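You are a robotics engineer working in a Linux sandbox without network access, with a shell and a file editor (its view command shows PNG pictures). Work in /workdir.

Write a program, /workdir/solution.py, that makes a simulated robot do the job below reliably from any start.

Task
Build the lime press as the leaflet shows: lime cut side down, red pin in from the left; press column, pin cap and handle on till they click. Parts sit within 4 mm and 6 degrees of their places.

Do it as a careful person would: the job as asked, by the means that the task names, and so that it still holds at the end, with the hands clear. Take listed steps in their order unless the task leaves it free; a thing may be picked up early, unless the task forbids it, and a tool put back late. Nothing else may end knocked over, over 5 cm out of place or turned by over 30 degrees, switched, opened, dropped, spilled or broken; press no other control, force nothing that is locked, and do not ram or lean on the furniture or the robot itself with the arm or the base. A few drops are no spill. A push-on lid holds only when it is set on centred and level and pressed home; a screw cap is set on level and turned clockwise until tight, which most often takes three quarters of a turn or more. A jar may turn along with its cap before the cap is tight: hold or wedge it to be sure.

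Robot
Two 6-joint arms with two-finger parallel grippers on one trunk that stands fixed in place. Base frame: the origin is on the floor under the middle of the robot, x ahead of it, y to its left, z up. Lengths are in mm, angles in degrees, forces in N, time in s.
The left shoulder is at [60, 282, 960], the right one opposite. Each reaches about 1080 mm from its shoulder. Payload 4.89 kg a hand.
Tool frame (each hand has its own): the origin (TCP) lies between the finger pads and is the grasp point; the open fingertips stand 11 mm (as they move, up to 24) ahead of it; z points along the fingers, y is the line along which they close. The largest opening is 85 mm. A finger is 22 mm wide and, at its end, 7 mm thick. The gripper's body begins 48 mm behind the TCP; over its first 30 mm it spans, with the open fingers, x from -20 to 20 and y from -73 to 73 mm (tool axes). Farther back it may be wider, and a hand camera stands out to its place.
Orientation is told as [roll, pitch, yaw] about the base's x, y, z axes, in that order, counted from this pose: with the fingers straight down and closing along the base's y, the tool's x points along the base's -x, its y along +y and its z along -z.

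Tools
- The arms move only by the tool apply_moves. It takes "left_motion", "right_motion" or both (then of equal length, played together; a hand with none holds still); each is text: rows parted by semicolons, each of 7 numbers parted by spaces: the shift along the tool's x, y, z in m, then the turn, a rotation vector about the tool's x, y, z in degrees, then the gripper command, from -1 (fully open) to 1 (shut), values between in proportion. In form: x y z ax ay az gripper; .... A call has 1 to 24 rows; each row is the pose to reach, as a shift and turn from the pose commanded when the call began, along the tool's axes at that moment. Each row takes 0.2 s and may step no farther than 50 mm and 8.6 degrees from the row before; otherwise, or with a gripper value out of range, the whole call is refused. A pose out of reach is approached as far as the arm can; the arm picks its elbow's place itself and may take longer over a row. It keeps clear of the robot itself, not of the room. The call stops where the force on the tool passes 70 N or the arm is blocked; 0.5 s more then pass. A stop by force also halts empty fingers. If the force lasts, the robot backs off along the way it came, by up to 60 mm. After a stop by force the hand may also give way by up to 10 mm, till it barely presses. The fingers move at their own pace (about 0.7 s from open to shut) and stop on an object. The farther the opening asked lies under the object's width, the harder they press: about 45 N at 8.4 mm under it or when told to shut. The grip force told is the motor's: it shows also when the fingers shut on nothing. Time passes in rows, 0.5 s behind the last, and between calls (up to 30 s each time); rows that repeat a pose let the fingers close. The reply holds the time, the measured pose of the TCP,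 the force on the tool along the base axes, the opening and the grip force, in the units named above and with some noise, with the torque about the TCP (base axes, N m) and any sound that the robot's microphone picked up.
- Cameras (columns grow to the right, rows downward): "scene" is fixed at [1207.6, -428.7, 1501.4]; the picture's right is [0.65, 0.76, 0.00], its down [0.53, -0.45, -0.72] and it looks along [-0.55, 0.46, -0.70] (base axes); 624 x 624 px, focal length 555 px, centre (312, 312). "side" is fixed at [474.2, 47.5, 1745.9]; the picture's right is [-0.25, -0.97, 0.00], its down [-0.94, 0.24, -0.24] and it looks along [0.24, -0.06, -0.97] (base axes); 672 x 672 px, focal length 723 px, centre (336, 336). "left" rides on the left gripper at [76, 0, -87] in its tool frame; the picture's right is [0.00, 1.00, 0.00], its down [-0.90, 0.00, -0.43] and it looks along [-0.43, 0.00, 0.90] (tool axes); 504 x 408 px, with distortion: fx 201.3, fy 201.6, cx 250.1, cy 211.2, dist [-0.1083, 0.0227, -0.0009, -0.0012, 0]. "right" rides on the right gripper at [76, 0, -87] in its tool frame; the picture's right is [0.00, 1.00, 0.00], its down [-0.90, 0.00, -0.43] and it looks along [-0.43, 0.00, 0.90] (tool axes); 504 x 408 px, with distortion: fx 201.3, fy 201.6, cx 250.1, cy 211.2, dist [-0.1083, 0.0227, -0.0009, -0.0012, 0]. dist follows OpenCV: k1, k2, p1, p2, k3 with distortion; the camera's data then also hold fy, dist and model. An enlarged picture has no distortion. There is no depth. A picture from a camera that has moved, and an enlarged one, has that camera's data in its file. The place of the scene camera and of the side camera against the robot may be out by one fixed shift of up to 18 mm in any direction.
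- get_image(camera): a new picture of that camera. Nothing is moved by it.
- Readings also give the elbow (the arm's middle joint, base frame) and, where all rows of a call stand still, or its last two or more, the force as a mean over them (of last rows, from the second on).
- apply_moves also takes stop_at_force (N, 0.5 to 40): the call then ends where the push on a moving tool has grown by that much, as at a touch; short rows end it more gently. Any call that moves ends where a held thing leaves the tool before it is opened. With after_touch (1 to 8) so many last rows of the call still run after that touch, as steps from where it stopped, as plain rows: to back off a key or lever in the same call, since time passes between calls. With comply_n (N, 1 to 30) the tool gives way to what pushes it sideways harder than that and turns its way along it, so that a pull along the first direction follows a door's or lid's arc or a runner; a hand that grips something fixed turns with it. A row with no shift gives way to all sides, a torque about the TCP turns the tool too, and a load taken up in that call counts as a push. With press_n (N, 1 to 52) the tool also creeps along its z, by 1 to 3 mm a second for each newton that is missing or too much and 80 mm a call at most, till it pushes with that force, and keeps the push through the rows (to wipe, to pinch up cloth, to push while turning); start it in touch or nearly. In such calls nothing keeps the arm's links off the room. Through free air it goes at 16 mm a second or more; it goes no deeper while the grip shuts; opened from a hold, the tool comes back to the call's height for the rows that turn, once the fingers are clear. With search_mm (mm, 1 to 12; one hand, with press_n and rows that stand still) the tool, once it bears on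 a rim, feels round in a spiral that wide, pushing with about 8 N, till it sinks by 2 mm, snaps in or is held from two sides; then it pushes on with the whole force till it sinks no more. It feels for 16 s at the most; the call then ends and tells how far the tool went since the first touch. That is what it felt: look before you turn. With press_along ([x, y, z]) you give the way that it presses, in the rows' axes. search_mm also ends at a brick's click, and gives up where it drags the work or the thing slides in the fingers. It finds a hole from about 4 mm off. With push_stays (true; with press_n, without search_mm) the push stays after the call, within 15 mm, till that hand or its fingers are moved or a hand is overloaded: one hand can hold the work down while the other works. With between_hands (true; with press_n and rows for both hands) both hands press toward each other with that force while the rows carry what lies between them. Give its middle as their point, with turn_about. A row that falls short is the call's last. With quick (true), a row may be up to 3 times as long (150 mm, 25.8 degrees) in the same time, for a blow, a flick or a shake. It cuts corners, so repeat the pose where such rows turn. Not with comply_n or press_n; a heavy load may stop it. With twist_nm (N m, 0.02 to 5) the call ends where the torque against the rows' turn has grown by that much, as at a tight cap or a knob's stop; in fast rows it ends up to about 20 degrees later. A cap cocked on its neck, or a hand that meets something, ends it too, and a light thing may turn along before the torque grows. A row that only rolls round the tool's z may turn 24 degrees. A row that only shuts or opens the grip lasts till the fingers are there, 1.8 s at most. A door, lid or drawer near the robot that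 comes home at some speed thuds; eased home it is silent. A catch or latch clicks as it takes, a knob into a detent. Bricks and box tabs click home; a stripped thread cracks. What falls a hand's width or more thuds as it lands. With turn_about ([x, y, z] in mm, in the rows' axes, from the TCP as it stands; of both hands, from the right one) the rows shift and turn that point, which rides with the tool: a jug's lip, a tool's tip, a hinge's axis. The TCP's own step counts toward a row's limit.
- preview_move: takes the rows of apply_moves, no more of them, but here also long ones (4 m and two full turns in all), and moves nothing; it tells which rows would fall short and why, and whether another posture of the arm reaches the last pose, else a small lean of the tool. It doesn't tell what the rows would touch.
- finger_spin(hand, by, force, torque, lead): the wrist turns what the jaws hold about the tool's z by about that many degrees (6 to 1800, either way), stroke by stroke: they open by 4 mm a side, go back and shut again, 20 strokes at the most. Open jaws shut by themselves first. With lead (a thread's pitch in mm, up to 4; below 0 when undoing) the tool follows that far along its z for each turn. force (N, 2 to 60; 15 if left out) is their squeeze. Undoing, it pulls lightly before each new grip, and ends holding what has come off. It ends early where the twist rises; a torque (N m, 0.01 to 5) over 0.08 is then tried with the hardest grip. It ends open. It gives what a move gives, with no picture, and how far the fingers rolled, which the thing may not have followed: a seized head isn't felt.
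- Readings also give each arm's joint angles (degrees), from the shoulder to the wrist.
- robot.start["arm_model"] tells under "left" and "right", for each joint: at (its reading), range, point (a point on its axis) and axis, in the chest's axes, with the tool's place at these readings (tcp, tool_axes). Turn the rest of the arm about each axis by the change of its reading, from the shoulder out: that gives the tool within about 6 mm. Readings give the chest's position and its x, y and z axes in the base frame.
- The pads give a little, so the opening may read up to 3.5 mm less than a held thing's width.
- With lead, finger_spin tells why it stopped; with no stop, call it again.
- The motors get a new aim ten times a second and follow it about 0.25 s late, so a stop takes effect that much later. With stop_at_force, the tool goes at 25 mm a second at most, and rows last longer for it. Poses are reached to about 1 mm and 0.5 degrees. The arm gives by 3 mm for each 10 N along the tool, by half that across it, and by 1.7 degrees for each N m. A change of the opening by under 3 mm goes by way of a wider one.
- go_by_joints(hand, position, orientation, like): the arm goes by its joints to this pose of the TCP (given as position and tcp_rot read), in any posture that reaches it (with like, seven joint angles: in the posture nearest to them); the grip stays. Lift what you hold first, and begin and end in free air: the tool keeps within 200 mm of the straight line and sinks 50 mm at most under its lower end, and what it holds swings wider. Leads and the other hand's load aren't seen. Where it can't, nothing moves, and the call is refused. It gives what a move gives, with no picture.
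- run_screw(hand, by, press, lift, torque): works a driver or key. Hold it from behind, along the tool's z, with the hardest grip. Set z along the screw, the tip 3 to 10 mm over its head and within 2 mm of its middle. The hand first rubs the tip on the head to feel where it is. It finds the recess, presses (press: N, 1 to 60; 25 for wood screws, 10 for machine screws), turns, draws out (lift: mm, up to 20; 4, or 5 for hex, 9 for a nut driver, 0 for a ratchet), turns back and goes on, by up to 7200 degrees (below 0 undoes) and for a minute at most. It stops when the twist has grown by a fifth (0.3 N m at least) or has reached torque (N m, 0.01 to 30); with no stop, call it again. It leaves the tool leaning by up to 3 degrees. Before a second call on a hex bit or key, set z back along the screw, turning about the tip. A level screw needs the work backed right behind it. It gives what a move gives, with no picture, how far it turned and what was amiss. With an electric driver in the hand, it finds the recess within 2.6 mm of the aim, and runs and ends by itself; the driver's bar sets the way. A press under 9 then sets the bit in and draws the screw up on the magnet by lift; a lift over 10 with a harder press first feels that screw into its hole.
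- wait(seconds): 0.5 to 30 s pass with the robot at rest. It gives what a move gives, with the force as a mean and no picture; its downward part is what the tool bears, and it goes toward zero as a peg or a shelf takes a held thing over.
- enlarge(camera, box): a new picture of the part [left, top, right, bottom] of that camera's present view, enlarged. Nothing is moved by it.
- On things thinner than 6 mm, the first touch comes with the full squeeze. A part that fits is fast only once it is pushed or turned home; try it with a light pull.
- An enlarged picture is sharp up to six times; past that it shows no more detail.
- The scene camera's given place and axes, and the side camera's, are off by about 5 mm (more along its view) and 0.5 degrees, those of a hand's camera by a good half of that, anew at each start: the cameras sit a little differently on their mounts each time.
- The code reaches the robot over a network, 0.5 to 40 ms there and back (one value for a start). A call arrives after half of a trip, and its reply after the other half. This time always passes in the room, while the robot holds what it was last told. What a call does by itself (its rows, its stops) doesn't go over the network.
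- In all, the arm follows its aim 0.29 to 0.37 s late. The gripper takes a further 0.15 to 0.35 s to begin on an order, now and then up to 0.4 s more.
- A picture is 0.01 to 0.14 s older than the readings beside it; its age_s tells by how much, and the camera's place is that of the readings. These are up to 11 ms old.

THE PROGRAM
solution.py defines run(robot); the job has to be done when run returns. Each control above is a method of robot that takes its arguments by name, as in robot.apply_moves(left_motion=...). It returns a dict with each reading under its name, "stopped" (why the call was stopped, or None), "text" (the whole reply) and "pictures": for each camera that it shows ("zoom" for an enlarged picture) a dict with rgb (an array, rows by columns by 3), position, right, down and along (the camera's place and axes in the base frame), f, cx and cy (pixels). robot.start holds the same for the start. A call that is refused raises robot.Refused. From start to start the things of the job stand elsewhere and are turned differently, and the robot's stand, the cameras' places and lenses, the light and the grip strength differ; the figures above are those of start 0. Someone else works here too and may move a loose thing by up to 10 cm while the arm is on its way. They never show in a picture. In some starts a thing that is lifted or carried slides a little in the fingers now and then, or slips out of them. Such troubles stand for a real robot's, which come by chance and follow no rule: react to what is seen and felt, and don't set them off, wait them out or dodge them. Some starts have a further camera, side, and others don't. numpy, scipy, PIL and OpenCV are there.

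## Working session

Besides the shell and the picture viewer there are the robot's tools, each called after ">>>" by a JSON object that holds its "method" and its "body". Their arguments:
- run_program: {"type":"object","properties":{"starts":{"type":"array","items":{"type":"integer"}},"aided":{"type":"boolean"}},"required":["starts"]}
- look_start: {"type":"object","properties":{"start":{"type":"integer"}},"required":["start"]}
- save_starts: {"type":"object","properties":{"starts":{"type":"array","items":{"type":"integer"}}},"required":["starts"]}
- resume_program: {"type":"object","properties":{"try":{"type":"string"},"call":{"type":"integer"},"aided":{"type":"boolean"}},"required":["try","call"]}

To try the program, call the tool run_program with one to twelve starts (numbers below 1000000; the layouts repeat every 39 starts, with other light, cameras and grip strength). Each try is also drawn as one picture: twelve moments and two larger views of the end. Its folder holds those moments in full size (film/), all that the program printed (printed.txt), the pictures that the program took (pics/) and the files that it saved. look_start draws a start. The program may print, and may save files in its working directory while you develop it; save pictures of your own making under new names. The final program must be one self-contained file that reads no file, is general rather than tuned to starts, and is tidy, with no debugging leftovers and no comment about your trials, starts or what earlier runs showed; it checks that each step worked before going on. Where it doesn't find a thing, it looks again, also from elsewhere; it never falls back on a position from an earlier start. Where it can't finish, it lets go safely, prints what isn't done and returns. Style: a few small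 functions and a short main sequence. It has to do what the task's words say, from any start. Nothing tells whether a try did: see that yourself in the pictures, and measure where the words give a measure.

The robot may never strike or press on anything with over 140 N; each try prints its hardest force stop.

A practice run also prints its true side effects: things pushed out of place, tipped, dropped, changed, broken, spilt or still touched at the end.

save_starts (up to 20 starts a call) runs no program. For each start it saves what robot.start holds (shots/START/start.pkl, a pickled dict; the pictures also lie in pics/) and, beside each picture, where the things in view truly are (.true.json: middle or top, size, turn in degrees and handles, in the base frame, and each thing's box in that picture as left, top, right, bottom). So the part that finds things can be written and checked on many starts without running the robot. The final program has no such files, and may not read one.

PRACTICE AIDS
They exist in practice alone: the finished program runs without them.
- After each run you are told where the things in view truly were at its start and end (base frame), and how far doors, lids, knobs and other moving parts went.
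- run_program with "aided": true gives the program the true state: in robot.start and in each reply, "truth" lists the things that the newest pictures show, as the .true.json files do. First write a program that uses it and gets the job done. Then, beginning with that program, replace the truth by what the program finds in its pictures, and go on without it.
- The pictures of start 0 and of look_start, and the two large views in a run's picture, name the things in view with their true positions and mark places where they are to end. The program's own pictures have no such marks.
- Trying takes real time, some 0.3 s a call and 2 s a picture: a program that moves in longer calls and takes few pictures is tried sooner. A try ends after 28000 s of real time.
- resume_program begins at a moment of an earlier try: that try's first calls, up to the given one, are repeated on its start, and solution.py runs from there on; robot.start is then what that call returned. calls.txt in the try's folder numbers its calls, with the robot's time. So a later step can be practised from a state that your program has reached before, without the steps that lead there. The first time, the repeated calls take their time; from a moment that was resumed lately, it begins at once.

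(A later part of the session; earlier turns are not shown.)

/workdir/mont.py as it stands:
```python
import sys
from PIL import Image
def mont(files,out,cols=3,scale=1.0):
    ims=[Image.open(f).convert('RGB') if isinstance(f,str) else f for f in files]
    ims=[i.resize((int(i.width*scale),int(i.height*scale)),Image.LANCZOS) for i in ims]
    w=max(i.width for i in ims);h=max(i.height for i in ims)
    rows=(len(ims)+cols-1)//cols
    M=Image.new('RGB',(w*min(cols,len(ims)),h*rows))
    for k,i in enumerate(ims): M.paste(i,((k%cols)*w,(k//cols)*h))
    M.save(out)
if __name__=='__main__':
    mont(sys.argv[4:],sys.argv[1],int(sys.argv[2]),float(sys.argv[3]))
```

>>> {"method": "run_program", "body": {"starts": [507,509,513,514,516,520,521,522,523,527,542,543], "aided": true}}

```text
start 507: the program ran to its end; ended at 1933 s after 933 calls; force stops 0; side effects: none; picture: runs/048_start507/film.png
truly, at the start (base frame, mm): press base middle [803.0, 11.0, 749.0], turned -101.0 degrees; juice beaker middle [814.0, -309.0, 766.0], turned -137.0 degrees; ring bracket middle [732.0, 260.0, 762.0], turned 98.0 degrees; press funnel middle [952.0, 211.0, 756.0], turned -95.0 degrees; press strainer middle [706.0, -361.0, 748.0], turned -83.0 degrees; key lime half middle [635.0, -40.0, 751.0], turned -61.0 degrees; press lever middle [801.0, -125.0, 759.0], turned -90.0 degrees; pivot pin middle [702.0, 161.0, 756.0], turned 90.0 degrees; press column middle [638.0, 41.0, 812.0], turned 52.0 degrees; pin cap middle [674.0, -135.0, 756.0], turned 92.0 degrees; lever handle middle [702.0, -185.0, 757.0], turned -90.0 degrees; left press parts tray middle [762.0, 210.0, 754.0], turned -90.0 degrees; right press parts tray middle [762.0, -180.0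, 748.0], turned -90.0 degrees
truly, at the end (base frame, mm): press base middle [803.0, 11.0, 749.0], turned -101.0 degrees; juice beaker middle [784.0, 15.0, 778.0], turned -149.0 degrees; ring bracket middle [815.0, 9.0, 838.0], turned -102.0 degrees; press funnel middle [784.0, 16.0, 826.0], turned -94.0 degrees; press strainer middle [785.0, 15.0, 843.0], turned -23.0 degrees; key lime half middle [785.0, 16.0, 857.0], turned -60.0 degrees; press lever middle [801.0, 13.0, 873.0], turned -102.0 degrees; pivot pin middle [857.0, 2.0, 878.0], turned -13.0 degrees; press column middle [857.0, 1.0, 818.0], turned 78.0 degrees; pin cap middle [852.0, -22.0, 878.0], turned 168.0 degrees; lever handle middle [725.0, 29.0, 875.0], turned -103.0 degrees
Trouble: the bracket did not go home.
Trouble: the bracket did not go home.
Trouble: the bracket cannot be brought to its place as it is held.
Trouble: the bracket did not go home.
INJ lever t858 [822.   6. 935.] -> ([796.0, 9.0, 877.0], -96.0, 106)
Trouble: injected.
INJ cap t1556 [845. -52. 896.] -> ([849.0, -29.0, 765.0], -66.0, 0)
Trouble: injected.
The press is built.
clock 1933 cpu 230

start 509: the program ran to its end; ended at 1106 s after 568 calls; force stops 0; side effects: none; picture: runs/048_start509/film.png
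truly, at the start (base frame, mm): press base middle [764.0, -50.0, 749.0], turned -92.0 degrees; juice beaker middle [769.0, -276.0, 771.0], turned 104.0 degrees; ring bracket middle [664.0, 200.0, 762.0], turned -90.0 degrees; press funnel middle [780.0, 202.0, 762.0], turned -90.0 degrees; press strainer middle [601.0, -396.0, 748.0], turned 99.0 degrees; key lime half middle [725.0, -404.0, 751.0], turned -75.0 degrees; press lever middle [751.0, -175.0, 759.0], turned -90.0 degrees; pivot pin middle [652.0, 111.0, 756.0], turned 90.0 degrees; press column middle [771.0, 302.0, 812.0], turned -7.0 degrees; pin cap middle [624.0, -185.0, 756.0], turned 96.0 degrees; lever handle middle [652.0, -235.0, 757.0], turned -90.0 degrees; left press parts tray middle [712.0, 160.0, 754.0], turned -90.0 degrees; right press parts tray middle [712.0, -230.0, 748.0], turned -90.0 degrees
truly, at the end (base frame, mm): press base middle [765.0, -49.0, 749.0], turned -93.0 degrees; juice beaker middle [745.0, -49.0, 778.0], turned 117.0 degrees; ring bracket middle [777.0, -50.0, 838.0], turned -92.0 degrees; press funnel middle [746.0, -49.0, 826.0], turned -123.0 degrees; press strainer middle [746.0, -49.0, 843.0], turned 126.0 degrees; key lime half middle [746.0, -49.0, 857.0], turned -62.0 degrees; press lever middle [763.0, -50.0, 873.0], turned -93.0 degrees; pivot pin middle [820.0, -50.0, 878.0], turned -170.0 degrees; press column middle [820.0, -52.0, 818.0], turned -92.0 degrees; pin cap middle [819.0, -75.0, 878.0], turned 177.0 degrees; lever handle middle [685.0, -46.0, 875.0], turned -93.0 degrees
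INJ lever t445 [788. -51. 924.] -> ([756.0, -53.0, 876.0], -87.0, 104)
Trouble: injected.
INJ cap t713 [ 818. -105.  897.] -> ([818.0, -153.0, 753.0], -88.0, 0)
Trouble: injected.
Trouble: the handle has slipped from the right hand.
The press is built.
clock 1106 cpu 106

start 513: the program ran to its end; ended at 853 s after 440 calls; force stops 0; side effects: none; picture: runs/048_start513/film.png
truly, at the start (base frame, mm): press base middle [748.0, -5.0, 749.0], turned -92.0 degrees; juice beaker middle [844.0, -225.0, 771.0], turned -90.0 degrees; ring bracket middle [714.0, 250.0, 762.0], turned -90.0 degrees; press funnel middle [839.0, 132.0, 763.0], turned 64.0 degrees; press strainer middle [916.0, 13.0, 748.0], turned 107.0 degrees; key lime half middle [777.0, -362.0, 751.0], turned -24.0 degrees; press lever middle [801.0, -125.0, 759.0], turned -90.0 degrees; pivot pin middle [702.0, 161.0, 756.0], turned 90.0 degrees; press column middle [919.0, 160.0, 812.0], turned -58.0 degrees; pin cap middle [674.0, -135.0, 756.0], turned 97.0 degrees; lever handle middle [702.0, -185.0, 757.0], turned -90.0 degrees; right press parts tray middle [762.0, -180.0, 748.0], turned -90.0 degrees; left press parts tray middle [762.0, 210.0, 754.0], turned -90.0 degrees
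truly, at the end (base frame, mm): press base middle [748.0, -5.0, 749.0], turned -92.0 degrees; juice beaker middle [728.0, -5.0, 778.0], turned -61.0 degrees; ring bracket middle [759.0, -6.0, 838.0], turned -91.0 degrees; press funnel middle [728.0, -6.0, 826.0], turned 60.0 degrees; press strainer middle [728.0, -6.0, 843.0], turned 146.0 degrees; key lime half middle [728.0, -6.0, 857.0], turned 12.0 degrees; press lever middle [746.0, -6.0, 873.0], turned -91.0 degrees; pivot pin middle [803.0, -5.0, 878.0], turned -145.0 degrees; press column middle [803.0, -7.0, 818.0], turned -91.0 degrees; pin cap middle [803.0, -30.0, 879.0], turned -111.0 degrees; lever handle middle [668.0, -5.0, 875.0], turned -91.0 degrees
INJ lime t349 [727.  -6. 894.] -> ([727.0, -5.0, 857.0], 11.0, 1)
Trouble: injected.
INJ lever t500 [772.  -6. 925.] -> ([742.0, -7.0, 875.0], -89.0, 99)
Trouble: injected.
The press is built.
clock 853 cpu 93

start 514: the program ran to its end; ended at 2203 s after 1039 calls; force stops 0; side effects: none; picture: runs/048_start514/film.png
truly, at the start (base frame, mm): press base middle [673.0, -31.0, 749.0], turned -102.0 degrees; juice beaker middle [812.0, -358.0, 766.0], turned -70.0 degrees; ring bracket middle [773.0, 308.0, 757.0], turned 88.0 degrees; press funnel middle [610.0, 332.0, 756.0], turned 24.0 degrees; press strainer middle [593.0, -292.0, 753.0], turned 176.0 degrees; key lime half middle [621.0, -413.0, 751.0], turned -44.0 degrees; press lever middle [701.0, -175.0, 759.0], turned -90.0 degrees; pivot pin middle [602.0, 111.0, 756.0], turned 90.0 degrees; press column middle [807.0, 221.0, 812.0], turned -90.0 degrees; pin cap middle [574.0, -185.0, 756.0], turned 89.0 degrees; lever handle middle [602.0, -235.0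, 757.0], turned -90.0 degrees; left press parts tray middle [662.0, 160.0, 754.0], turned -90.0 degrees; right press parts tray middle [662.0, -230.0, 748.0], turned -90.0 degrees; lime press leaflet middle [999.0, 21.0, 873.0], turned -97.0 degrees
truly, at the end (base frame, mm): press base middle [673.0, -31.0, 749.0], turned -102.0 degrees; juice beaker middle [653.0, -27.0, 778.0], turned -51.0 degrees; ring bracket middle [684.0, -34.0, 838.0], turned -102.0 degrees; press funnel middle [653.0, -27.0, 826.0], turned -3.0 degrees; press strainer middle [652.0, -27.0, 843.0], turned -166.0 degrees; key lime half middle [653.0, -27.0, 857.0], turned 6.0 degrees; press lever middle [671.0, -31.0, 873.0], turned -102.0 degrees; pivot pin middle [727.0, -41.0, 878.0], turned -125.0 degrees; press column middle [726.0, -43.0, 818.0], turned -102.0 degrees; pin cap middle [603.0, -416.0, 751.0], turned -105.0 degrees; lever handle middle [602.0, -235.0, 757.0], turned -90.0 degrees
INJ lever t398 [696. -36. 923.] -> ([670.0, -30.0, 873.0], -102.0, 92)
Trouble: injected.
INJ cap t558 [715. -95. 896.] -> ([653.0, -115.0, 748.0], -46.0, 180)
Trouble: injected.
Trouble: the cap does not come to lie as it has to.
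 1424, in views_round
    cell.park(cell.other(hand))
    ~~~~~~~~~^^^^^^^^^^^^^^^^^^
  File "solution.py", line 1069, in park
    self.travel(hand, PARKING[hand.side])
    ~~~~~~~~~~~^^^^^^^^^^^^^^^^^^^^^^^^^^
  File "solution.py", line 1063, in travel
    return hand.move(*[hand.within_reach(pose, 4) for pose in tops[:1] + tops + tops[-1:]], goal)
           ~~~~~~~~~^^^^^^^^^^^^^^^^^^^^^^^^^^^^^^^^^^^^^^^^^^^^^^^^^^^^^^^^^^^^^^^^^^^^^^^^^^^^^
  File "solution.py", line 711, in move
    if stopped := self.play([pose for leg in legs for pose in leg] + [goals[-1]]):
                  ~~~~~~~~~^^^^^^^^^^^^^^^^^^^^^^^^^^^^^^^^^^^^^^^^^^^^^^^^^^^^^^
  File "solution.py", line 2084, in _dropping_play
    return _play(self,poses,**o)
  File "solution.py", line 694, in play
    stopped = self.link.call("apply_moves", **rows, **options)["stopped"]
              ~~~~~~~~~~~~~~^^^^^^^^^^^^^^^^^^^^^^^^^^^^^^^^^^
  File "solution.py", line 629, in call
    reply = getattr(self.robot, control)(**arguments)
  File "solution.py", line 2034, in call
    if DEV['clock']>TMAX: raise RuntimeError('dev time cap')
                          ^^^^^^^^^^^^^^^^^^^^^^^^^^^^^^^^^^
RuntimeError: dev time cap

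clock 2203 cpu 249

start 516: the program ran to its end; ended at 810 s after 416 calls; force stops 0; side effects: none; picture: runs/048_start516/film.png
truly, at the start (base frame, mm): press base middle [810.0, 7.0, 749.0], turned -85.0 degrees; juice beaker middle [973.0, -183.0, 766.0], turned -4.0 degrees; ring bracket middle [831.0, 219.0, 762.0], turned 2.0 degrees; press funnel middle [923.0, 189.0, 763.0], turned -15.0 degrees; press strainer middle [880.0, -344.0, 748.0], turned 110.0 degrees; key lime half middle [799.0, -380.0, 751.0], turned -118.0 degrees; press lever middle [851.0, -125.0, 759.0], turned -90.0 degrees; pivot pin middle [753.0, 160.0, 756.0], turned 91.0 degrees; press column middle [964.0, -43.0, 812.0], turned -176.0 degrees; pin cap middle [724.0, -135.0, 756.0], turned 92.0 degrees; lever handle middle [752.0, -185.0, 757.0], turned -90.0 degrees; left press parts tray middle [811.0, 211.0, 754.0], turned -88.0 degrees; right press parts tray middle [812.0, -180.0, 748.0], turned -90.0 degrees
truly, at the end (base frame, mm): press base middle [810.0, 7.0, 749.0], turned -85.0 degrees; juice beaker middle [790.0, 6.0, 778.0], turned 1.0 degrees; ring bracket middle [822.0, 8.0, 838.0], turned -85.0 degrees; press funnel middle [790.0, 5.0, 826.0], turned -28.0 degrees; press strainer middle [789.0, 5.0, 843.0], turned 140.0 degrees; key lime half middle [790.0, 5.0, 857.0], turned -40.0 degrees; press lever middle [808.0, 7.0, 873.0], turned -84.0 degrees; pivot pin middle [865.0, 14.0, 878.0], turned -174.0 degrees; press column middle [865.0, 12.0, 818.0], turned -85.0 degrees; pin cap middle [867.0, -11.0, 878.0], turned 6.0 degrees; lever handle middle [730.0, -1.0, 875.0], turned -84.0 degrees
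INJ lime t347 [789.   4. 880.] -> ([792.0, 5.0, 858.0], -37.0, 1)
Trouble: injected.
INJ lever t499 [831.  10. 923.] -> ([807.0, 6.0, 873.0], -84.0, 92)
Trouble: injected.
The press is built.
clock 810 cpu 84

start 520: the program ran to its end; ended at 962 s after 496 calls; force stops 0; side effects: none; picture: runs/048_start520/film.png
truly, at the start (base frame, mm): press base middle [832.0, 7.0, 749.0], turned -80.0 degrees; juice beaker middle [834.0, -218.0, 771.0], turned 75.0 degrees; ring bracket middle [764.0, 250.0, 762.0], turned -90.0 degrees; press funnel middle [970.0, 281.0, 756.0], turned 75.0 degrees; press strainer middle [851.0, -354.0, 748.0], turned -49.0 degrees; key lime half middle [694.0, 13.0, 751.0], turned -82.0 degrees; press lever middle [851.0, -125.0, 759.0], turned -90.0 degrees; pivot pin middle [752.0, 161.0, 756.0], turned 90.0 degrees; press column middle [802.0, 350.0, 812.0], turned -93.0 degrees; pin cap middle [724.0, -135.0, 756.0], turned 93.0 degrees; lever handle middle [752.0, -185.0, 757.0], turned -90.0 degrees; right press parts tray middle [812.0, -180.0, 748.0], turned -90.0 degrees; left press parts tray middle [812.0, 210.0, 754.0], turned -90.0 degrees
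truly, at the end (base frame, mm): press base middle [832.0, 7.0, 749.0], turned -80.0 degrees; juice beaker middle [812.0, 4.0, 778.0], turned 100.0 degrees; ring bracket middle [843.0, 10.0, 838.0], turned -80.0 degrees; press funnel middle [812.0, 4.0, 826.0], turned 70.0 degrees; press strainer middle [812.0, 4.0, 843.0], turned 4.0 degrees; key lime half middle [813.0, 4.0, 857.0], turned 142.0 degrees; press lever middle [830.0, 7.0, 873.0], turned -80.0 degrees; pivot pin middle [886.0, 19.0, 878.0], turned -149.0 degrees; press column middle [886.0, 17.0, 818.0], turned -80.0 degrees; pin cap middle [890.0, -6.0, 879.0], turned 9.0 degrees; lever handle middle [753.0, -7.0, 875.0], turned -80.0 degrees
INJ lime t350 [807.   6. 880.] -> ([810.0, 4.0, 857.0], -102.0, 1)
Trouble: injected.
INJ lever t726 [853.  11. 925.] -> ([830.0, 7.0, 873.0], -80.0, 92)
Trouble: injected.
The press is built.
clock 962 cpu 105

start 521: the program ran to its end; ended at 834 s after 462 calls; force stops 0; side effects: none; picture: runs/048_start521/film.png
truly, at the start (base frame, mm): press base middle [725.0, 14.0, 749.0], turned -96.0 degrees; juice beaker middle [705.0, -356.0, 766.0], turned 150.0 degrees; ring bracket middle [661.0, 349.0, 757.0], turned 109.0 degrees; press funnel middle [738.0, 167.0, 762.0], turned 154.0 degrees; press strainer middle [744.0, -202.0, 753.0], turned 6.0 degrees; key lime half middle [793.0, -356.0, 751.0], turned 13.0 degrees; press lever middle [751.0, -125.0, 759.0], turned -90.0 degrees; pivot pin middle [652.0, 161.0, 756.0], turned 90.0 degrees; press column middle [879.0, 45.0, 812.0], turned -74.0 degrees; pin cap middle [624.0, -135.0, 756.0], turned 94.0 degrees; lever handle middle [652.0, -185.0, 757.0], turned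 -90.0 degrees; left press parts tray middle [712.0, 210.0, 754.0], turned -90.0 degrees; right press parts tray middle [712.0, -180.0, 748.0], turned -90.0 degrees
truly, at the end (base frame, mm): press base middle [725.0, 14.0, 749.0], turned -96.0 degrees; juice beaker middle [705.0, 16.0, 778.0], turned -171.0 degrees; ring bracket middle [736.0, 13.0, 838.0], turned -95.0 degrees; press funnel middle [705.0, 15.0, 826.0], turned 167.0 degrees; press strainer middle [705.0, 15.0, 843.0], turned 31.0 degrees; key lime half middle [705.0, 15.0, 857.0], turned 10.0 degrees; press lever middle [723.0, 14.0, 873.0], turned -95.0 degrees; pivot pin middle [780.0, 10.0, 878.0], turned -122.0 degrees; press column middle [780.0, 9.0, 818.0], turned -95.0 degrees; pin cap middle [778.0, -15.0, 879.0], turned -43.0 degrees; lever handle middle [645.0, 20.0, 875.0], turned -95.0 degrees
INJ lever t406 [749.  11. 923.] -> ([718.0, 15.0, 875.0], -97.0, 100)
Trouble: injected.
INJ handle t670 [ 633. -100.  798.] -> ([647.0, -156.0, 757.0], -89.0, 90)
Trouble: injected.
The press is built.
clock 834 cpu 73

start 522: the program ran to its end; ended at 764 s after 413 calls; force stops 0; side effects: none; picture: runs/048_start522/film.png
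truly, at the start (base frame, mm): press base middle [747.0, 29.0, 749.0], turned -97.0 degrees; juice beaker middle [584.0, -330.0, 766.0], turned 121.0 degrees; ring bracket middle [664.0, 250.0, 762.0], turned -90.0 degrees; press funnel middle [600.0, 28.0, 756.0], turned 160.0 degrees; press strainer middle [833.0, -308.0, 748.0], turned -121.0 degrees; key lime half middle [736.0, -336.0, 751.0], turned 94.0 degrees; press lever middle [751.0, -125.0, 759.0], turned -91.0 degrees; pivot pin middle [652.0, 161.0, 756.0], turned 90.0 degrees; press column middle [874.0, 195.0, 812.0], turned -17.0 degrees; pin cap middle [624.0, -135.0, 756.0], turned 92.0 degrees; lever handle middle [652.0, -185.0, 757.0], turned -90.0 degrees; left press parts tray middle [712.0, 210.0, 754.0], turned -90.0 degrees; right press parts tray middle [712.0, -180.0, 748.0], turned -90.0 degrees
truly, at the end (base frame, mm): press base middle [747.0, 29.0, 749.0], turned -97.0 degrees; juice beaker middle [728.0, 30.0, 778.0], turned 114.0 degrees; ring bracket middle [759.0, 27.0, 838.0], turned -97.0 degrees; press funnel middle [728.0, 30.0, 826.0], turned 153.0 degrees; press strainer middle [729.0, 30.0, 843.0], turned -54.0 degrees; key lime half middle [728.0, 30.0, 857.0], turned 100.0 degrees; press lever middle [745.0, 28.0, 873.0], turned -97.0 degrees; pivot pin middle [802.0, 24.0, 878.0], turned -72.0 degrees; press column middle [802.0, 22.0, 818.0], turned -97.0 degrees; pin cap middle [624.0, -135.0, 756.0], turned 88.0 degrees; lever handle middle [652.0, -185.0, 757.0], turned -90.0 degrees
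INJ lever t470 [771.  26. 923.] -> ([745.0, 29.0, 873.0], -97.0, 92)
Trouble: injected.
Trouble: the column was not where it had been.
Trouble: the column was not where it had been.
Trouble: the left hand did not arrive (out of reach).
Trouble: the right hand did not arrive (out of reach).
Trouble: the right hand did not arrive (out of reach).
Trouble: the right hand did not arrive (out of reach).
Stopped: too many attempts. Not done: cap, handle
clock 764 cpu 86

start 523: the program ran to its end; ended at 740 s after 410 calls; force stops 0; side effects: none; picture: runs/048_start523/film.png
truly, at the start (base frame, mm): press base middle [783.0, 25.0, 749.0], turned -95.0 degrees; juice beaker middle [799.0, -337.0, 766.0], turned 8.0 degrees; ring bracket middle [714.0, 250.0, 762.0], turned -90.0 degrees; press funnel middle [874.0, 364.0, 756.0], turned -17.0 degrees; press strainer middle [720.0, -248.0, 753.0], turned -127.0 degrees; key lime half middle [629.0, -314.0, 751.0], turned -17.0 degrees; press lever middle [801.0, -125.0, 759.0], turned -90.0 degrees; pivot pin middle [702.0, 161.0, 756.0], turned 90.0 degrees; press column middle [630.0, 88.0, 812.0], turned -144.0 degrees; pin cap middle [674.0, -135.0, 756.0], turned 89.0 degrees; lever handle middle [702.0, -185.0, 757.0], turned -90.0 degrees; left press parts tray middle [762.0, 210.0, 754.0], turned -90.0 degrees; right press parts tray middle [762.0, -180.0, 748.0], turned -90.0 degrees
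truly, at the end (base frame, mm): press base middle [783.0, 25.0, 749.0], turned -95.0 degrees; juice beaker middle [763.0, 28.0, 778.0], turned -8.0 degrees; ring bracket middle [794.0, 24.0, 838.0], turned -95.0 degrees; press funnel middle [763.0, 28.0, 826.0], turned -27.0 degrees; press strainer middle [763.0, 29.0, 843.0], turned -135.0 degrees; key lime half middle [763.0, 28.0, 857.0], turned 8.0 degrees; press lever middle [792.0, -14.0, 796.0], turned 43.0 degrees; pivot pin middle [702.0, 161.0, 756.0], turned 90.0 degrees; press column middle [838.0, 20.0, 818.0], turned -95.0 degrees; pin cap middle [674.0, -135.0, 756.0], turned 88.0 degrees; lever handle middle [702.0, -185.0, 757.0], turned -90.0 degrees
Trouble: the beaker has slipped from the right hand.
INJ lever t525 [804.  22. 924.] -> ([768.0, 23.0, 877.0], -88.0, 107)
Trouble: injected.
Trouble: the lever has slipped from the right hand.
Stopped: the lever is nowhere to be seen. Not done: lever, pin, cap, handle
clock 740 cpu 81

start 527: the program ran to its end; ended at 1734 s after 773 calls; force stops 0; side effects: none; picture: runs/048_start527/film.png
truly, at the start (base frame, mm): press base middle [769.0, -71.0, 749.0], turned -86.0 degrees; juice beaker middle [818.0, -411.0, 766.0], turned 95.0 degrees; ring bracket middle [664.0, 150.0, 762.0], turned -90.0 degrees; press funnel middle [780.0, 152.0, 762.0], turned -90.0 degrees; press strainer middle [633.0, -75.0, 748.0], turned 17.0 degrees; key lime half middle [678.0, -478.0, 751.0], turned -122.0 degrees; press lever middle [751.0, -225.0, 759.0], turned -90.0 degrees; pivot pin middle [652.0, 61.0, 756.0], turned 90.0 degrees; press column middle [778.0, 286.0, 812.0], turned 176.0 degrees; pin cap middle [624.0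, -235.0, 756.0], turned 92.0 degrees; lever handle middle [652.0, -285.0, 757.0], turned -90.0 degrees; left press parts tray middle [712.0, 110.0, 754.0], turned -90.0 degrees; right press parts tray middle [712.0, -280.0, 748.0], turned -90.0 degrees
truly, at the end (base frame, mm): press base middle [769.0, -71.0, 749.0], turned -86.0 degrees; juice beaker middle [749.0, -72.0, 778.0], turned 114.0 degrees; ring bracket middle [780.0, -70.0, 838.0], turned -86.0 degrees; press funnel middle [749.0, -72.0, 826.0], turned -108.0 degrees; press strainer middle [748.0, -70.0, 843.0], turned -18.0 degrees; key lime half middle [748.0, -71.0, 857.0], turned -138.0 degrees; press lever middle [767.0, -70.0, 873.0], turned -86.0 degrees; pivot pin middle [652.0, 61.0, 756.0], turned 90.0 degrees; press column middle [823.0, -67.0, 818.0], turned 94.0 degrees; pin cap middle [624.0, -235.0, 756.0], turned 88.0 degrees; lever handle middle [652.0, -285.0, 757.0], turned -90.0 degrees
Trouble: the strainer has slipped from the right hand.
Trouble: the lime has slipped from the right hand.
INJ lime t644 [ 677. -479.  791.] -> ([677.0, -481.0, 751.0], -122.0, 0)
Trouble: injected.
INJ lever t847 [791. -71. 947.] -> ([802.0, -151.0, 752.0], 82.0, 91)
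Trouble: injected.
Trouble: no hand can take the lever as it lies.
Trouble: no hand can take the lever as it lies.
Trouble: no hand can take the lever as it lies.
Trouble: the lever did not go home.
Trouble: the lever is not seen in its place.
Stopped: too many attempts. Not done: lever, pin, cap, handle
clock 1734 cpu 311

start 542: the program ran to its end; ended at 2202 s after 918 calls; force stops 0; side effects: lp pin is still touched; picture: runs/048_start542/film.png
truly, at the start (base frame, mm): press base middle [732.0, -90.0, 749.0], turned -90.0 degrees; juice beaker middle [603.0, -119.0, 766.0], turned -180.0 degrees; ring bracket middle [664.0, 150.0, 762.0], turned -90.0 degrees; press funnel middle [741.0, 235.0, 756.0], turned 156.0 degrees; press strainer middle [786.0, -344.0, 753.0], turned 127.0 degrees; key lime half middle [559.0, -376.0, 751.0], turned 106.0 degrees; press lever middle [751.0, -225.0, 759.0], turned -90.0 degrees; pivot pin middle [652.0, 61.0, 756.0], turned 90.0 degrees; press column middle [560.0, 40.0, 812.0], turned -170.0 degrees; pin cap middle [624.0, -235.0, 756.0], turned 97.0 degrees; lever handle middle [652.0, -285.0, 757.0], turned -90.0 degrees; left press parts tray middle [712.0, 110.0, 754.0], turned -90.0 degrees; right press parts tray middle [712.0, -280.0, 748.0], turned -90.0 degrees
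truly, at the end (base frame, mm): press base middle [732.0, -90.0, 749.0], turned -90.0 degrees; juice beaker middle [712.0, -89.0, 778.0], turned 165.0 degrees; ring bracket middle [743.0, -90.0, 838.0], turned -90.0 degrees; press funnel middle [713.0, -90.0, 826.0], turned 126.0 degrees; press strainer middle [713.0, -90.0, 843.0], turned 142.0 degrees; key lime half middle [713.0, -90.0, 857.0], turned 135.0 degrees; press lever middle [730.0, -91.0, 873.0], turned -90.0 degrees; pivot pin middle [786.0, -35.0, 878.0], turned 100.0 degrees; press column middle [787.0, -90.0, 818.0], turned 90.0 degrees; pin cap middle [624.0, -235.0, 756.0], turned 28.0 degrees; lever handle middle [653.0, -286.0, 757.0], turned -90.0 degrees; left press parts tray middle [712.0, 110.0, 754.0], turned -90.0 degrees; lime press leaflet middle [1003.0, -105.0, 873.0], turned -81.0 degrees; right press parts tray middle [712.0, -280.0, 748.0], turned -90.0 degrees
INJ lever t408 [ 756. -106.  946.] -> ([755.0, -170.0, 761.0], 70.0, 97)
Trouble: injected.
Trouble: the lever has slipped from the right hand.
Trouble: the lever could not be made out from close by.
Trouble: the pin did not go home.
 line 1787, in line_up
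    cell.travel(hand, at_seat(cell, hand, name, hand.grasp, stroke + 10 + SAGS.get(name, 0)))
    ~~~~~~~~~~~^^^^^^^^^^^^^^^^^^^^^^^^^^^^^^^^^^^^^^^^^^^^^^^^^^^^^^^^^^^^^^^^^^^^^^^^^^^^^^
  File "solution.py", line 1063, in travel
    return hand.move(*[hand.within_reach(pose, 4) for pose in tops[:1] + tops + tops[-1:]], goal)
           ~~~~~~~~~^^^^^^^^^^^^^^^^^^^^^^^^^^^^^^^^^^^^^^^^^^^^^^^^^^^^^^^^^^^^^^^^^^^^^^^^^^^^^
  File "solution.py", line 711, in move
    if stopped := self.play([pose for leg in legs for pose in leg] + [goals[-1]]):
                  ~~~~~~~~~^^^^^^^^^^^^^^^^^^^^^^^^^^^^^^^^^^^^^^^^^^^^^^^^^^^^^^
  File "solution.py", line 2084, in _dropping_play
    return _play(self,poses,**o)
  File "solution.py", line 694, in play
    stopped = self.link.call("apply_moves", **rows, **options)["stopped"]
              ~~~~~~~~~~~~~~^^^^^^^^^^^^^^^^^^^^^^^^^^^^^^^^^^
  File "solution.py", line 629, in call
    reply = getattr(self.robot, control)(**arguments)
  File "solution.py", line 2034, in call
    if DEV['clock']>TMAX: raise RuntimeError('dev time cap')
                          ^^^^^^^^^^^^^^^^^^^^^^^^^^^^^^^^^^
RuntimeError: dev time cap

clock 2202 cpu 433

start 543: the program ran to its end; ended at 1243 s after 623 calls; force stops 0; side effects: none; picture: runs/048_start543/film.png
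truly, at the start (base frame, mm): press base middle [803.0, 35.0, 749.0], turned -89.0 degrees; juice beaker middle [906.0, -330.0, 766.0], turned 158.0 degrees; ring bracket middle [764.0, 250.0, 762.0], turned -90.0 degrees; press funnel middle [971.0, 308.0, 757.0], turned -84.0 degrees; press strainer middle [888.0, -208.0, 753.0], turned 30.0 degrees; key lime half middle [734.0, -330.0, 751.0], turned 96.0 degrees; press lever middle [851.0, -125.0, 759.0], turned -90.0 degrees; pivot pin middle [752.0, 161.0, 756.0], turned 90.0 degrees; press column middle [958.0, 29.0, 812.0], turned -175.0 degrees; pin cap middle [724.0, -135.0, 756.0], turned 97.0 degrees; lever handle middle [752.0, -185.0, 757.0], turned -90.0 degrees; right press parts tray middle [812.0, -180.0, 748.0], turned -90.0 degrees; left press parts tray middle [812.0, 210.0, 754.0], turned -90.0 degrees
truly, at the end (base frame, mm): press base middle [803.0, 35.0, 749.0], turned -89.0 degrees; juice beaker middle [783.0, 35.0, 778.0], turned -156.0 degrees; ring bracket middle [815.0, 36.0, 838.0], turned -89.0 degrees; press funnel middle [783.0, 36.0, 826.0], turned -115.0 degrees; press strainer middle [783.0, 36.0, 843.0], turned 61.0 degrees; key lime half middle [784.0, 36.0, 857.0], turned 141.0 degrees; press lever middle [801.0, 36.0, 873.0], turned -90.0 degrees; pivot pin middle [858.0, 38.0, 878.0], turned -172.0 degrees; press column middle [858.0, 36.0, 818.0], turned 91.0 degrees; pin cap middle [859.0, 13.0, 878.0], turned -162.0 degrees; lever handle middle [723.0, 35.0, 875.0], turned -90.0 degrees
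INJ lever t468 [826.  36. 924.] -> ([794.0, 38.0, 875.0], -93.0, 99)
Trouble: injected.
INJ handle t1068 [690.  15. 895.] -> ([709.0, -6.0, 766.0], -90.0, 120)
Trouble: injected.
The press is built.
clock 1244 cpu 145
```

```bash
cd /workdir; echo "=== 507"; grep -v "round \[" runs/048_start507/log.txt | sed -n '/plan bracket/,/plan funnel/p' | cut -c1-170 | head -70; echo "=== 522"; grep -v "round \[" runs/048_start522/log.txt | sed -n '/INJ lever/,$p' | cut -c1-190
```

```text
=== 507
 173 plan bracket ('left', 5.3, 20)
 184   seen column [-0.4 -0.3 -0.6  0.  -0.   0. ] [0.54 0.54]
 184      vs truth column [-0.4 -1.5 -0.8] 0 tilt 0
 193   seen bracket [ 0.1 -0.2  0.2  0.   0.  -0. ] [0.52 0.60]
 193      vs truth bracket [ 0.6 -1.4 -1.6] 0 tilt 0
 193 plan bracket ('left', 5.2, 20)
 196   confirm bracket [-0.2 -0.   0.  -0.  -0.   0. ] 0.63
 200    at l [ 0.8 -0.1  0.6  0.  -0.1 -0. ] F [-0.4, -0.7, 0.2] gap 52.4   #111
 202    shut l F [-0.1, 0.5, -0.2] gap 38.7   #112
 202   gauged bracket [ 0.1  0.5 -0.  -0.  -0.1  0. ] 0.6
 210   held bracket [ 0.1 -0.1  0.  -0.  -0.1 -0.1] [-0.3  0.   0.8 -0.4 -5.2 -1.5] [0.27 0.42]
 215    feel l [-0.1  0.5 69.4] F [0.3, 0.1, 0.3] gap 38.7 stopped in row 5 (left hand): the force on the tool changed   #120
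 220    press 4 l [-0.7  0.9 69.3] F [0.0, -0.8, 4.1] gap 38.7   #121
 222    round l [-0.6  0.1 69.4] F [0.8, 0.3, 2.2] gap 38.7   #122
 224    round l [-1.4  0.5 69.3] F [-0.1, -0.2, 2.2] gap 38.7   #123
 225    round l [-1.1  1.3 69.4] F [0.2, 0.4, 0.6] gap 38.7   #124
 227    round l [ 0.2  1.7 69. ] F [0.3, 0.3, 2.2] gap 38.7   #125
 228    round l [ 0.8  1.6 69.1] F [-0.2, -0.8, 2.7] gap 38.7   #126
 230    round l [ 1.   0.3 69.2] F [0.3, 0.9, 3.4] gap 38.7   #127
 232    round l [-0.2 -0.5 69.4] F [-0.7, 0.1, 1.2] gap 38.7   #128
 234    round l [-0.6 -0.8 69.5] F [0.2, 0.8, 1.5] gap 38.7   #129
 235    round l [-1.2 -0.4 69.5] F [0.1, -0.8, 3.0] gap 38.7   #130
 237    round l [-2.1  0.3 69.2] F [-0.6, -0.1, 2.9] gap 38.7   #131
 238    round l [-2.1  2.5 67.3] F [-0.5, 4.1, 2.2] gap 38.7   #132
 244    press 4 l [-1.4  3.  62.3] F [0.9, 4.9, 2.3] gap 38.7   #133
 249    press 8 l [-0.9  2.9 61.6] F [1.2, 3.1, 7.2] gap 38.7   #134
 255    press 2 l [-1.1  2.9 61.6] F [4.6, -0.2, -0.2] gap 38.7   #135
 256    ! heard: pop #136
Trouble: the bracket did not go home.
 268    down l [ 0.7  0.3 -2.2  0.  -0.3 -0.2] F [-0.2, -0.4, -1.1] gap 38.7 stopped in row 17 (left hand): the force on the tool changed  #140
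 279 lean [ 1.  -0.6 -0. ]
 283    touching l [ 4.7 -2.3 10.3 -0.  -0.1  0.4] F [0.0, -0.3, 1.9] gap 13.9 stopped in row 5 (left hand): the force on the tool changed  ['heard: snap'] #149
 288    secured l True F [1.1, -1.3, 23.9] gap 14.3   #152
 333 find bracket [(0.48, 0.68)]
 333 studied bracket [727.1 254.1 761.8] up [ 0. -0.  1.] 0.61
 333      vs truth bracket [ 0.1 -0.9 -0.2] -1 tilt 0
 351   seen beaker [-0.6 -0.4  0.  -0.   0.2  0. ] [0.67 0.67]
 351      vs truth beaker [-1.3 -0.3  0.7]  tilt 0
 351 plan bracket ('left', 5.3, 20)
 362   seen column [-0.2  0.   0.2 -0.  -0.  -0.3] [0.57 0.60]
 362      vs truth column [-0.6 -1.4 -0.6] 0 tilt 0
 371   seen bracket [-0.5  0.7 -1.5  0.6  0.3  0.1] [0.47 0.60]
 371      vs truth bracket [ 0.5 -1.3 -1.5] 0 tilt 0
 371 plan bracket ('left', 5.2, 20)
 374   confirm bracket [-0.3 -0.   0.  -0.   0.   0. ] 0.65
 378    at l [ 2.2 -0.6  0.4  0.1 -0.  -0. ] F [-0.4, -0.1, 0.4] gap 52.1   #194
 380    shut l F [0.9, 0.4, 0.5] gap 39.1   #195
 380   gauged bracket [ 0.3  0.5 -0.1  0.   0.  -0. ] 0.62
 388   held bracket [ 0.  -0.1 -0.  -0.1 -0.  -0.1] [-2.1 -0.   5.4  0.1 -0.1 -0.3] [0.25 0.35]
 396    feel l [ 2.5  1.5 62.7] F [-0.3, -0.4, -0.2] gap 39.1 stopped in row 10 (left hand): the force on the tool changed  #206
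 402    press 4 l [ 1.6  1.9 61.6] F [-0.8, 5.2, 4.5] gap 39.1   #207
 407    press 8 l [ 0.2  2.  40. ] F [-3.7, 3.8, 2.9] gap 39.1   #208
 412    press 8 l [ 0.1  2.  19.7] F [-2.7, 4.0, 1.5] gap 39.1   #209
 414    press 8 l [0.1 2.1 5.4] F [-4.8, 3.0, 2.0] gap 39.1   #210
 416    press 8 l [ 0.3  1.9 -5.5] F [-1.4, -1.0, 5.7] gap 39.1   #211
 418    press 2 l [ 0.2  2.  -5.5] F [-0.7, 1.0, -0.2] gap 39.1   #212
Trouble: the bracket did not go home.
 428   seen column [ 0.2 -0.2  0.  -0.   0.  -0.1] [0.59 0.55]
 428      vs truth column [-0.5 -1.6 -0.6] 0 tilt 0
 430   held bracket [-0.1 -0.  -0.2  0.  -0.  -0. ] [ 1.2 -0.5 -3.  -0.4  8.6  0.1] [0.32 0.42]
Trouble: the bracket cannot be brought to its place as it is held.
 442    down l [-0.1  1.  -1.6 -0.3  0.3 -0.1] F [0.3, 0.0, 0.3] gap 39.1 stopped in row 13 (left hand): the force on the tool changed  #225
 489 find bracket [(0.49, 0.68)]
 489 studied bracket [728.1 251.3 762. ] up [ 0. -0.  1.] 0.62
 489      vs truth bracket [ 0.1 -0.7 -0. ] 0 tilt 0
 508   seen beaker [ 0.3 -0.1 -0.1 -0.1 -0.1  0. ] [0.64 0.59]
 508      vs truth beaker [-1.1 -0.4  0.6]  tilt 0
 508 plan bracket ('left', 5.3, 20)
 520   seen column [ 0.  -0.  -0.1 -0.  -0.   0. ] [0.54 0.54]
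 520      vs truth column [-0.5 -1.6 -0.6] 0 tilt 0
=== 522
INJ lever t470 [771.  26. 923.] -> ([745.0, 29.0, 873.0], -97.0, 92)
Trouble: injected.
 522 find lever [(0.06, 0.12), (0.04, 0.1)]
 522 studied lever [745.3  28.5 872.8] up [ 0.  -0.1  1. ] 0.43
 587 find lever []
 587 studied lever [745.3  28.5 873. ] up [ 0. -0.  1.] 0.41
 587      vs truth lever [ 0.3 -0.5 -0. ] 0 tilt 92
 587 plan pin ('left', 5.1, 28)
 615   seen column [ 0.8 -2.1 -0.2  0.1  0.   0.1] [0.54 0.58]
 615      vs truth column [ 0.2 -1.6 -0.7] 0 tilt 0
 620   seen pin [ 0.5 -1.5 -0.5  0.8 -0.   0. ] [0.71 0.69]
 620      vs truth pin [ 0.5 -1.9 -1. ] 0 tilt 90
 620 plan pin ('left', 5.0, 27)
 623   confirm pin [-0.1 -0.  -0.   0.  -0.   0. ] 0.73
 627    at l [-0.6 -1.9  0.9 -0.1 -0.1  0. ] F [-0.2, 0.3, -0.6] gap 34.7   #322
 630    shut l F [-0.3, 1.2, -0.3] gap 21.5   #323
 630   gauged pin [-0.   0.5  0.  -0.   0.  -0. ] 0.72
 635   held pin [-0.   0.1 -0.  -0.   0.  -0. ] [-0.   0.1 -0.  -0.   0.1 -0. ] [0.77 0.78]
 645    feel l [ 0.1  0.6 -0.3] F [1.3, 0.2, 0.5] gap 21.5 stopped in row 8 (left hand): the force on the tool changed   #330
 646    press 2 l [ 0.3  0.5 -0.1] F [-1.2, 3.4, 2.0] gap 21.5   #331
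 654   seen pin [-0.2 -0.5 -0.4 -0.1 -0.3 -0.1] [0.68 0.67]
 654      vs truth pin [ 0.3 -2.8 -0.6] 155 tilt 90
 654 plan cap ('right', 4.8, 28)
 666   seen column [-0.6  1.2  1.  -0.  -0.  -0. ] [0.18 0.35]
 692 find base [(0.37, 0.68)]
 692      vs truth base [ 0.3 -1.3 -1.6] 0 tilt 0
Trouble: the column was not where it had been.
 694 plan cap ('right', 4.8, 28)
 701   seen column [-0.2  0.8 -0.6 -0.  -0.   0.1] [0.21 0.20]
 726 find base [(0.33, 0.72)]
 726      vs truth base [ 0.5 -1.1 -0.8] 180 tilt 0
Trouble: the column was not where it had been.
 729 plan cap ('right', 7.0, 28)
 736   seen column [ 0.1 -0.2 -0.   0.   0.   0. ] [0.08 0.15]
 738    ! off by [-31.2  12.3   2.7] (np.float64(626.522398533008), np.float64(0.0), np.float64(9.912229585615291))
Trouble: the left hand did not arrive (out of reach).
 742    ! off by [  76.8  107.1 -273.1] (np.float64(791.6631983842971), np.float64(-30.673920463721316), np.float64(-133.92156465576224))
Trouble: the right hand did not arrive (out of reach).
 746    ! off by [  75.8  106.4 -270.8] (np.float64(790.8724265426678), np.float64(-30.90011287575085), np.float64(-134.13053761902026))
Trouble: the right hand did not arrive (out of reach).
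 751    ! off by [  75.9  106.5 -270.6] (np.float64(791.2779666014927), np.float64(-30.899360306207143), np.float64(-134.18120952913904))
Trouble: the right hand did not arrive (out of reach).
Stopped: too many attempts. Not done: cap, handle
clock 764 cpu 86
```

```bash
cd /workdir && cat sv.py; sed -n 8,40p dev.py; grep -h "held" runs/04[3-8]*/log.txt | awk '{print $3, $(NF-1), $NF}' | tr -d '[]' | sort | awk '{a[$1]=a[$1]" "$2"/"$3} END{for(k in a) print k":"a[k]"\n"}' | sed 's/0\./\./g' | cut -c1-700
```

```text
"""show logged views: sv.py run t0 t1 [scale]"""
import sys
from dev import *
def load_views(run):
    return pickle.load(open(f'/workdir/runs/{run}/views.pkl','rb'))
def rebuild(v,name='same'):
    name=v['name'] if name=='same' else name
    p={**v['pic'],'rgb':cv2.imdecode(v['pic']['rgb'],1)[...,::-1].copy()}
    view=View(v['side'],p,v['mounts'],v.get('woods',{s:WOOD for s in SIDES}))
    other='left' if v['side']=='right' else 'right'
    bodies=[(hand_shape(round(v['hands'][other][1])),v['hands'][other][0])]+[(SHAPES[n],q) for n,q in v['things'].items() if name and n!=name]
    screens=[apply(q,s.triangles) for s,q in bodies if view.covers(view.project(apply(q,s.cloud))).any()]
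    hp,g=v['hands'][v['side']]
    view.screens=np.concatenate([apply(hp,hand_shape(round(g)).triangles[:FINGER_TRIANGLES]),*screens])
    return view
if __name__=='__main__':
    V=load_views(sys.argv[1]); t0,t1=map(float,sys.argv[2:4]); ims=[]
    for i,v in enumerate(V):
        if t0<=v['clock']<=t1:
            view=rebuild(v)
            im=draw(view,[(SHAPES[v['name']],v['things'][v['name']])] if v['name'] else [],k=1)
            a=np.array(im); cv2.putText(a,'%d t=%.0f %s %s'%(i,v['clock'],v['side'],v['name']),(4,14),0,.5,(0,0,255),1)
            ims.append(a)
    cols=int(sys.argv[4]) if len(sys.argv)>4 else 3
    h=max(a.shape[0] for a in ims); w=max(a.shape[1] for a in ims)
    rows=(len(ims)+cols-1)//cols
    M=np.zeros((rows*h,cols*w,3),np.uint8)
    for i,a in enumerate(ims): M[i//cols*h:i//cols*h+a.shape[0],i%cols*w:i%cols*w+a.shape[1]]=a
    s=min(1,1600/M.shape[1]); M=cv2.resize(M,None,fx=s,fy=s,interpolation=cv2.INTER_AREA)
    Image.fromarray(M).save('v/sv.png'); print(len(ims),M.shape)
load_src()
np.set_printoptions(precision=2,suppress=True,linewidth=160)
def pic(path):
    p=json.load(open(path[:-4]+'.json')); p['rgb']=np.array(Image.open(path).convert('RGB')); return p
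def draw(view,items,k=2,crop=None):
    im=cv2.resize(view.rgb,None,fx=k,fy=k,interpolation=cv2.INTER_CUBIC)
    allp=[]
    for shape,pose in items:
        _,px,_=view.outline(shape,pose); allp.append(px)
        for u in (px+.5)*k-.5: cv2.circle(im,(int(round(u[0]*8)),int(round(u[1]*8))),8,(255,0,255),-1,cv2.LINE_AA,3)
    im=Image.fromarray(im)
    if crop is not None and len(np.vstack(allp)):
        a=np.vstack(allp)*k; im=im.crop((*(a.min(0)-crop).astype(int),*(a.max(0)+crop).astype(int)))
    return im
from mont import mont
def show(p): return np.r_[p[:3,3],Rotation.from_matrix(p[:3,:3]).as_euler('xyz',degrees=True)]
def ortho(view,origin,u,v,ur,vr,k=8,grid=5):
    us=np.arange(ur[0],ur[1],1/k); vs=np.arange(vr[1],vr[0],-1/k)
    P=np.asarray(origin)+us[None,:,None]*np.asarray(u)+vs[:,None,None]*np.asarray(v)
    im=sample(view.rgb,view.project(P)).copy(); ov=im.copy()
    for a in range(int(np.ceil(ur[0]/grid))*grid,int(ur[1]),grid):
        x=int(round((a-ur[0])*k)); cv2.line(ov,(x,0),(x,len(vs)),(0,255,255),1)
        if a%(2*grid)==0: cv2.putText(im,str(a),(x+1,10),0,.36,(255,0,0),1);cv2.putText(ov,str(a),(x+1,10),0,.36,(255,0,0),1)
    for a in range(int(np.ceil(vr[0]/grid))*grid,int(vr[1]),grid):
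        y=int(round((vr[1]-a)*k)); cv2.line(ov,(0,y),(len(us),y),(0,255,255),1)
        if a%(2*grid)==0: cv2.putText(im,str(a),(0,y-2),0,.36,(255,0,0),1);cv2.putText(ov,str(a),(0,y-2),0,.36,(255,0,0),1)
    return Image.fromarray(cv2.addWeighted(im,.7,ov,.3,0))
def survey(path):
    log,T=pickle.load(open(path+'/survey.pkl','rb'))
    return [(side,tag,{**p,'rgb':cv2.imdecode(p['rgb'],1)},pose) for side,tag,p,pose in log],T
NAMES={'base':'press base','column':'press column','beaker':'juice beaker','bracket':'ring bracket','funnel':'press funnel','strainer':'press strainer','lime':'key lime half','lever':'press lever','pin':'pivot pin','cap':'pin cap','handle':'lever handle','left tray':'left press parts tray','right tray':'right press parts tray','leaflet':'lime press leaflet'}
def from_truth(T):
    P={}
lime: .51/.67 .53/.71 .54/.73 .55/.47 .55/.60 .57/.61 .57/.74 .58/.72 .58/.74 .59/.60 .59/.67 .60/.67 .60/.71 .61/.74 .62/.65 .62/.65 .64/.68 .65/.71 .69/.72 .70/.66 .70/.70 .70/.74 .71/.73 .71/.74 .71/.74 .71/.74 .72/.77 .73/.70 .73/.73 .73/.75 .73/.76 .75/.76 .75/.77 .77/.78 .77/.79

column: .16/.35 .18/.36 .18/.55 .20/.48 .21/.62 .23/.70 .26/.44 .26/.50 .27/.50 .28/.56 .35/.45 .38/.58 .44/.50 .45/.53 .46/.58 .50/.56 .50/.57 .51/.51 .51/.52 .51/.60 .52/.55 .52/.55 .54/.55 .54/.55 .55/.56 .55/.59 .56/.57 .56/.60 .57/.57 .58/.58 .60/.61 .62/.62 .62/.63 .63/.63 .63/.64 .67/.67 .68/.69

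funnel: .21/.50 .22/.51 .27/.69 .31/.61 .37/.70 .57/.70 .57/.75 .57/.86 .60/.68 .68/.71 .69/.68 .69/.70 .69/.72 .70/.70 .70/.71 .71/.71 .71/.72 .71/.72 .71/.72 .71/.76 .72/.72 .72/.72 .72/.73 .72/.74 .74/.74 .74/.75 .74/.75 .75/.75 .75/.77 .76/.76 .77/.78 .79/.80 .82/.85 .87/.88 .87/.88 .89/.89

cap: .32/.66 .40/.56 .50/.63 .50/.66 .52/.61 .55/.66 .56/.63 .60/.62 .61/.64 .61/.65 .61/.65 .61/.66 .63/.66 .63/.67 .63/.68 .64/.69 .65/.64 .65/.66 .65/.68 .66/.67 .66/.69 .66/.69 .67/.67 .67/.69 .69/.70 .70/.72 .71/.72 .71/.73 .72/.62 .72/.69 .75/.76 .75/.77

strainer: .36/.57 .38/.68 .61/.71 .63/.66 .65/.58 .66/.74 .67/.67 .67/.70 .67/.71 .68/.70 .68/.71 .68/.71 .68/.74 .69/.67 .69/.70 .70/.71 .70/.72 .70/.72 .70/.73 .71/.70 .71/.72 .71/.72 .72/.73 .73/.71 .73/.73 .74/.74 .74/.75 .74/.75 .74/.76 .75/.75 .75/.76 .77/.77 .77/.77 .79/.80

stopped: one/#137 one/#179 one/#182 one/#237 one/#259 one/#277 one/#305 one/#350 one/#356 one/#398 one/#429 one/#474 one/#490 one/#85

beaker: .19/.65 .22/.64 .56/.71 .64/.72 .66/.68 .70/.71 .72/.74 .73/.73 .74/.76 .75/.77 .75/.78 .77/.77 .77/.77 .77/.79 .77/.79 .77/.79 .78/.80 .78/.81 .79/.79 .80/.81 .80/.82 .80/.82 .81/.82 .81/.82 .81/.83 .82/.83 .82/.83 .82/.84 .83/.83 .83/.83 .83/.84 .83/.84 .83/.84 .84/.87 .86/.86

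pin: .52/.59 .54/.64 .57/.72 .61/.76 .61/.76 .63/.66 .63/.70 .63/.72 .65/.67 .67/.70 .67/.72 .69/.69 .69/.71 .69/.71 .69/.74 .69/.79 .71/.80 .72/.72 .72/.73 .73/.74 .73/.75 .74/.75 .76/.80 .77/.78 .77/.79 .78/.79 .78/.80 .78/.84 .81/.83 .81/.84

lever: .30/.66 .43/.57 .47/.50 .47/.51 .47/.55 .48/.51 .49/.52 .54/.50 .54/.52 .54/.56 .54/.58 .54/.58 .55/.52 .55/.57 .56/.53 .56/.56 .56/.57 .56/.57 .57/.52 .57/.54 .57/.58 .57/.58 .59/.51 .59/.60 .60/.60 .60/.61 .60/.61 .60/.62 .60/.64 .61/.59 .61/.63 .62/.58 .63/.65 .64/.65 .65/.65 .65/.66 .65/.67 .66/.67 .70/.72

bracket: .18/.55 .24/.34 .25/.35 .27/.42 .27/.68 .31/.65 .32/.42 .34/.60 .40/.56 .48/.62 .48/.63 .49/.50 .49/.75 .50/.64 .52/.70 .53/.54 .54/.54 .54/.56 .54/.57 .55/.55 .55/.56 .56/.57 .57/.57 .58/.59 .58/.59 .58/.59 .59/.59 .59/.59 .60/.59 .60/.62 .61/.59 .61/.61 .61/.61 .62/.62 .62/.63 .63/.67 .63/.72 .66/.67 .72/.66 .74/.75 .74/.76 is/held.

handle: .45/.68 .53/.55 .58/.62 .58/.65 .60/.60 .61/.63 .62/.62 .63/.65 .63/.65 .64/.68 .65/.66 .65/.71 .66/.68 .66/.72 .67/.64 .67/.64 .67/.72 .68/.64 .68/.71 .69/.63 .69/.63 .69/.67 .69/.69 .70/.71 .72/.68 .72/.72 .75/.76
```

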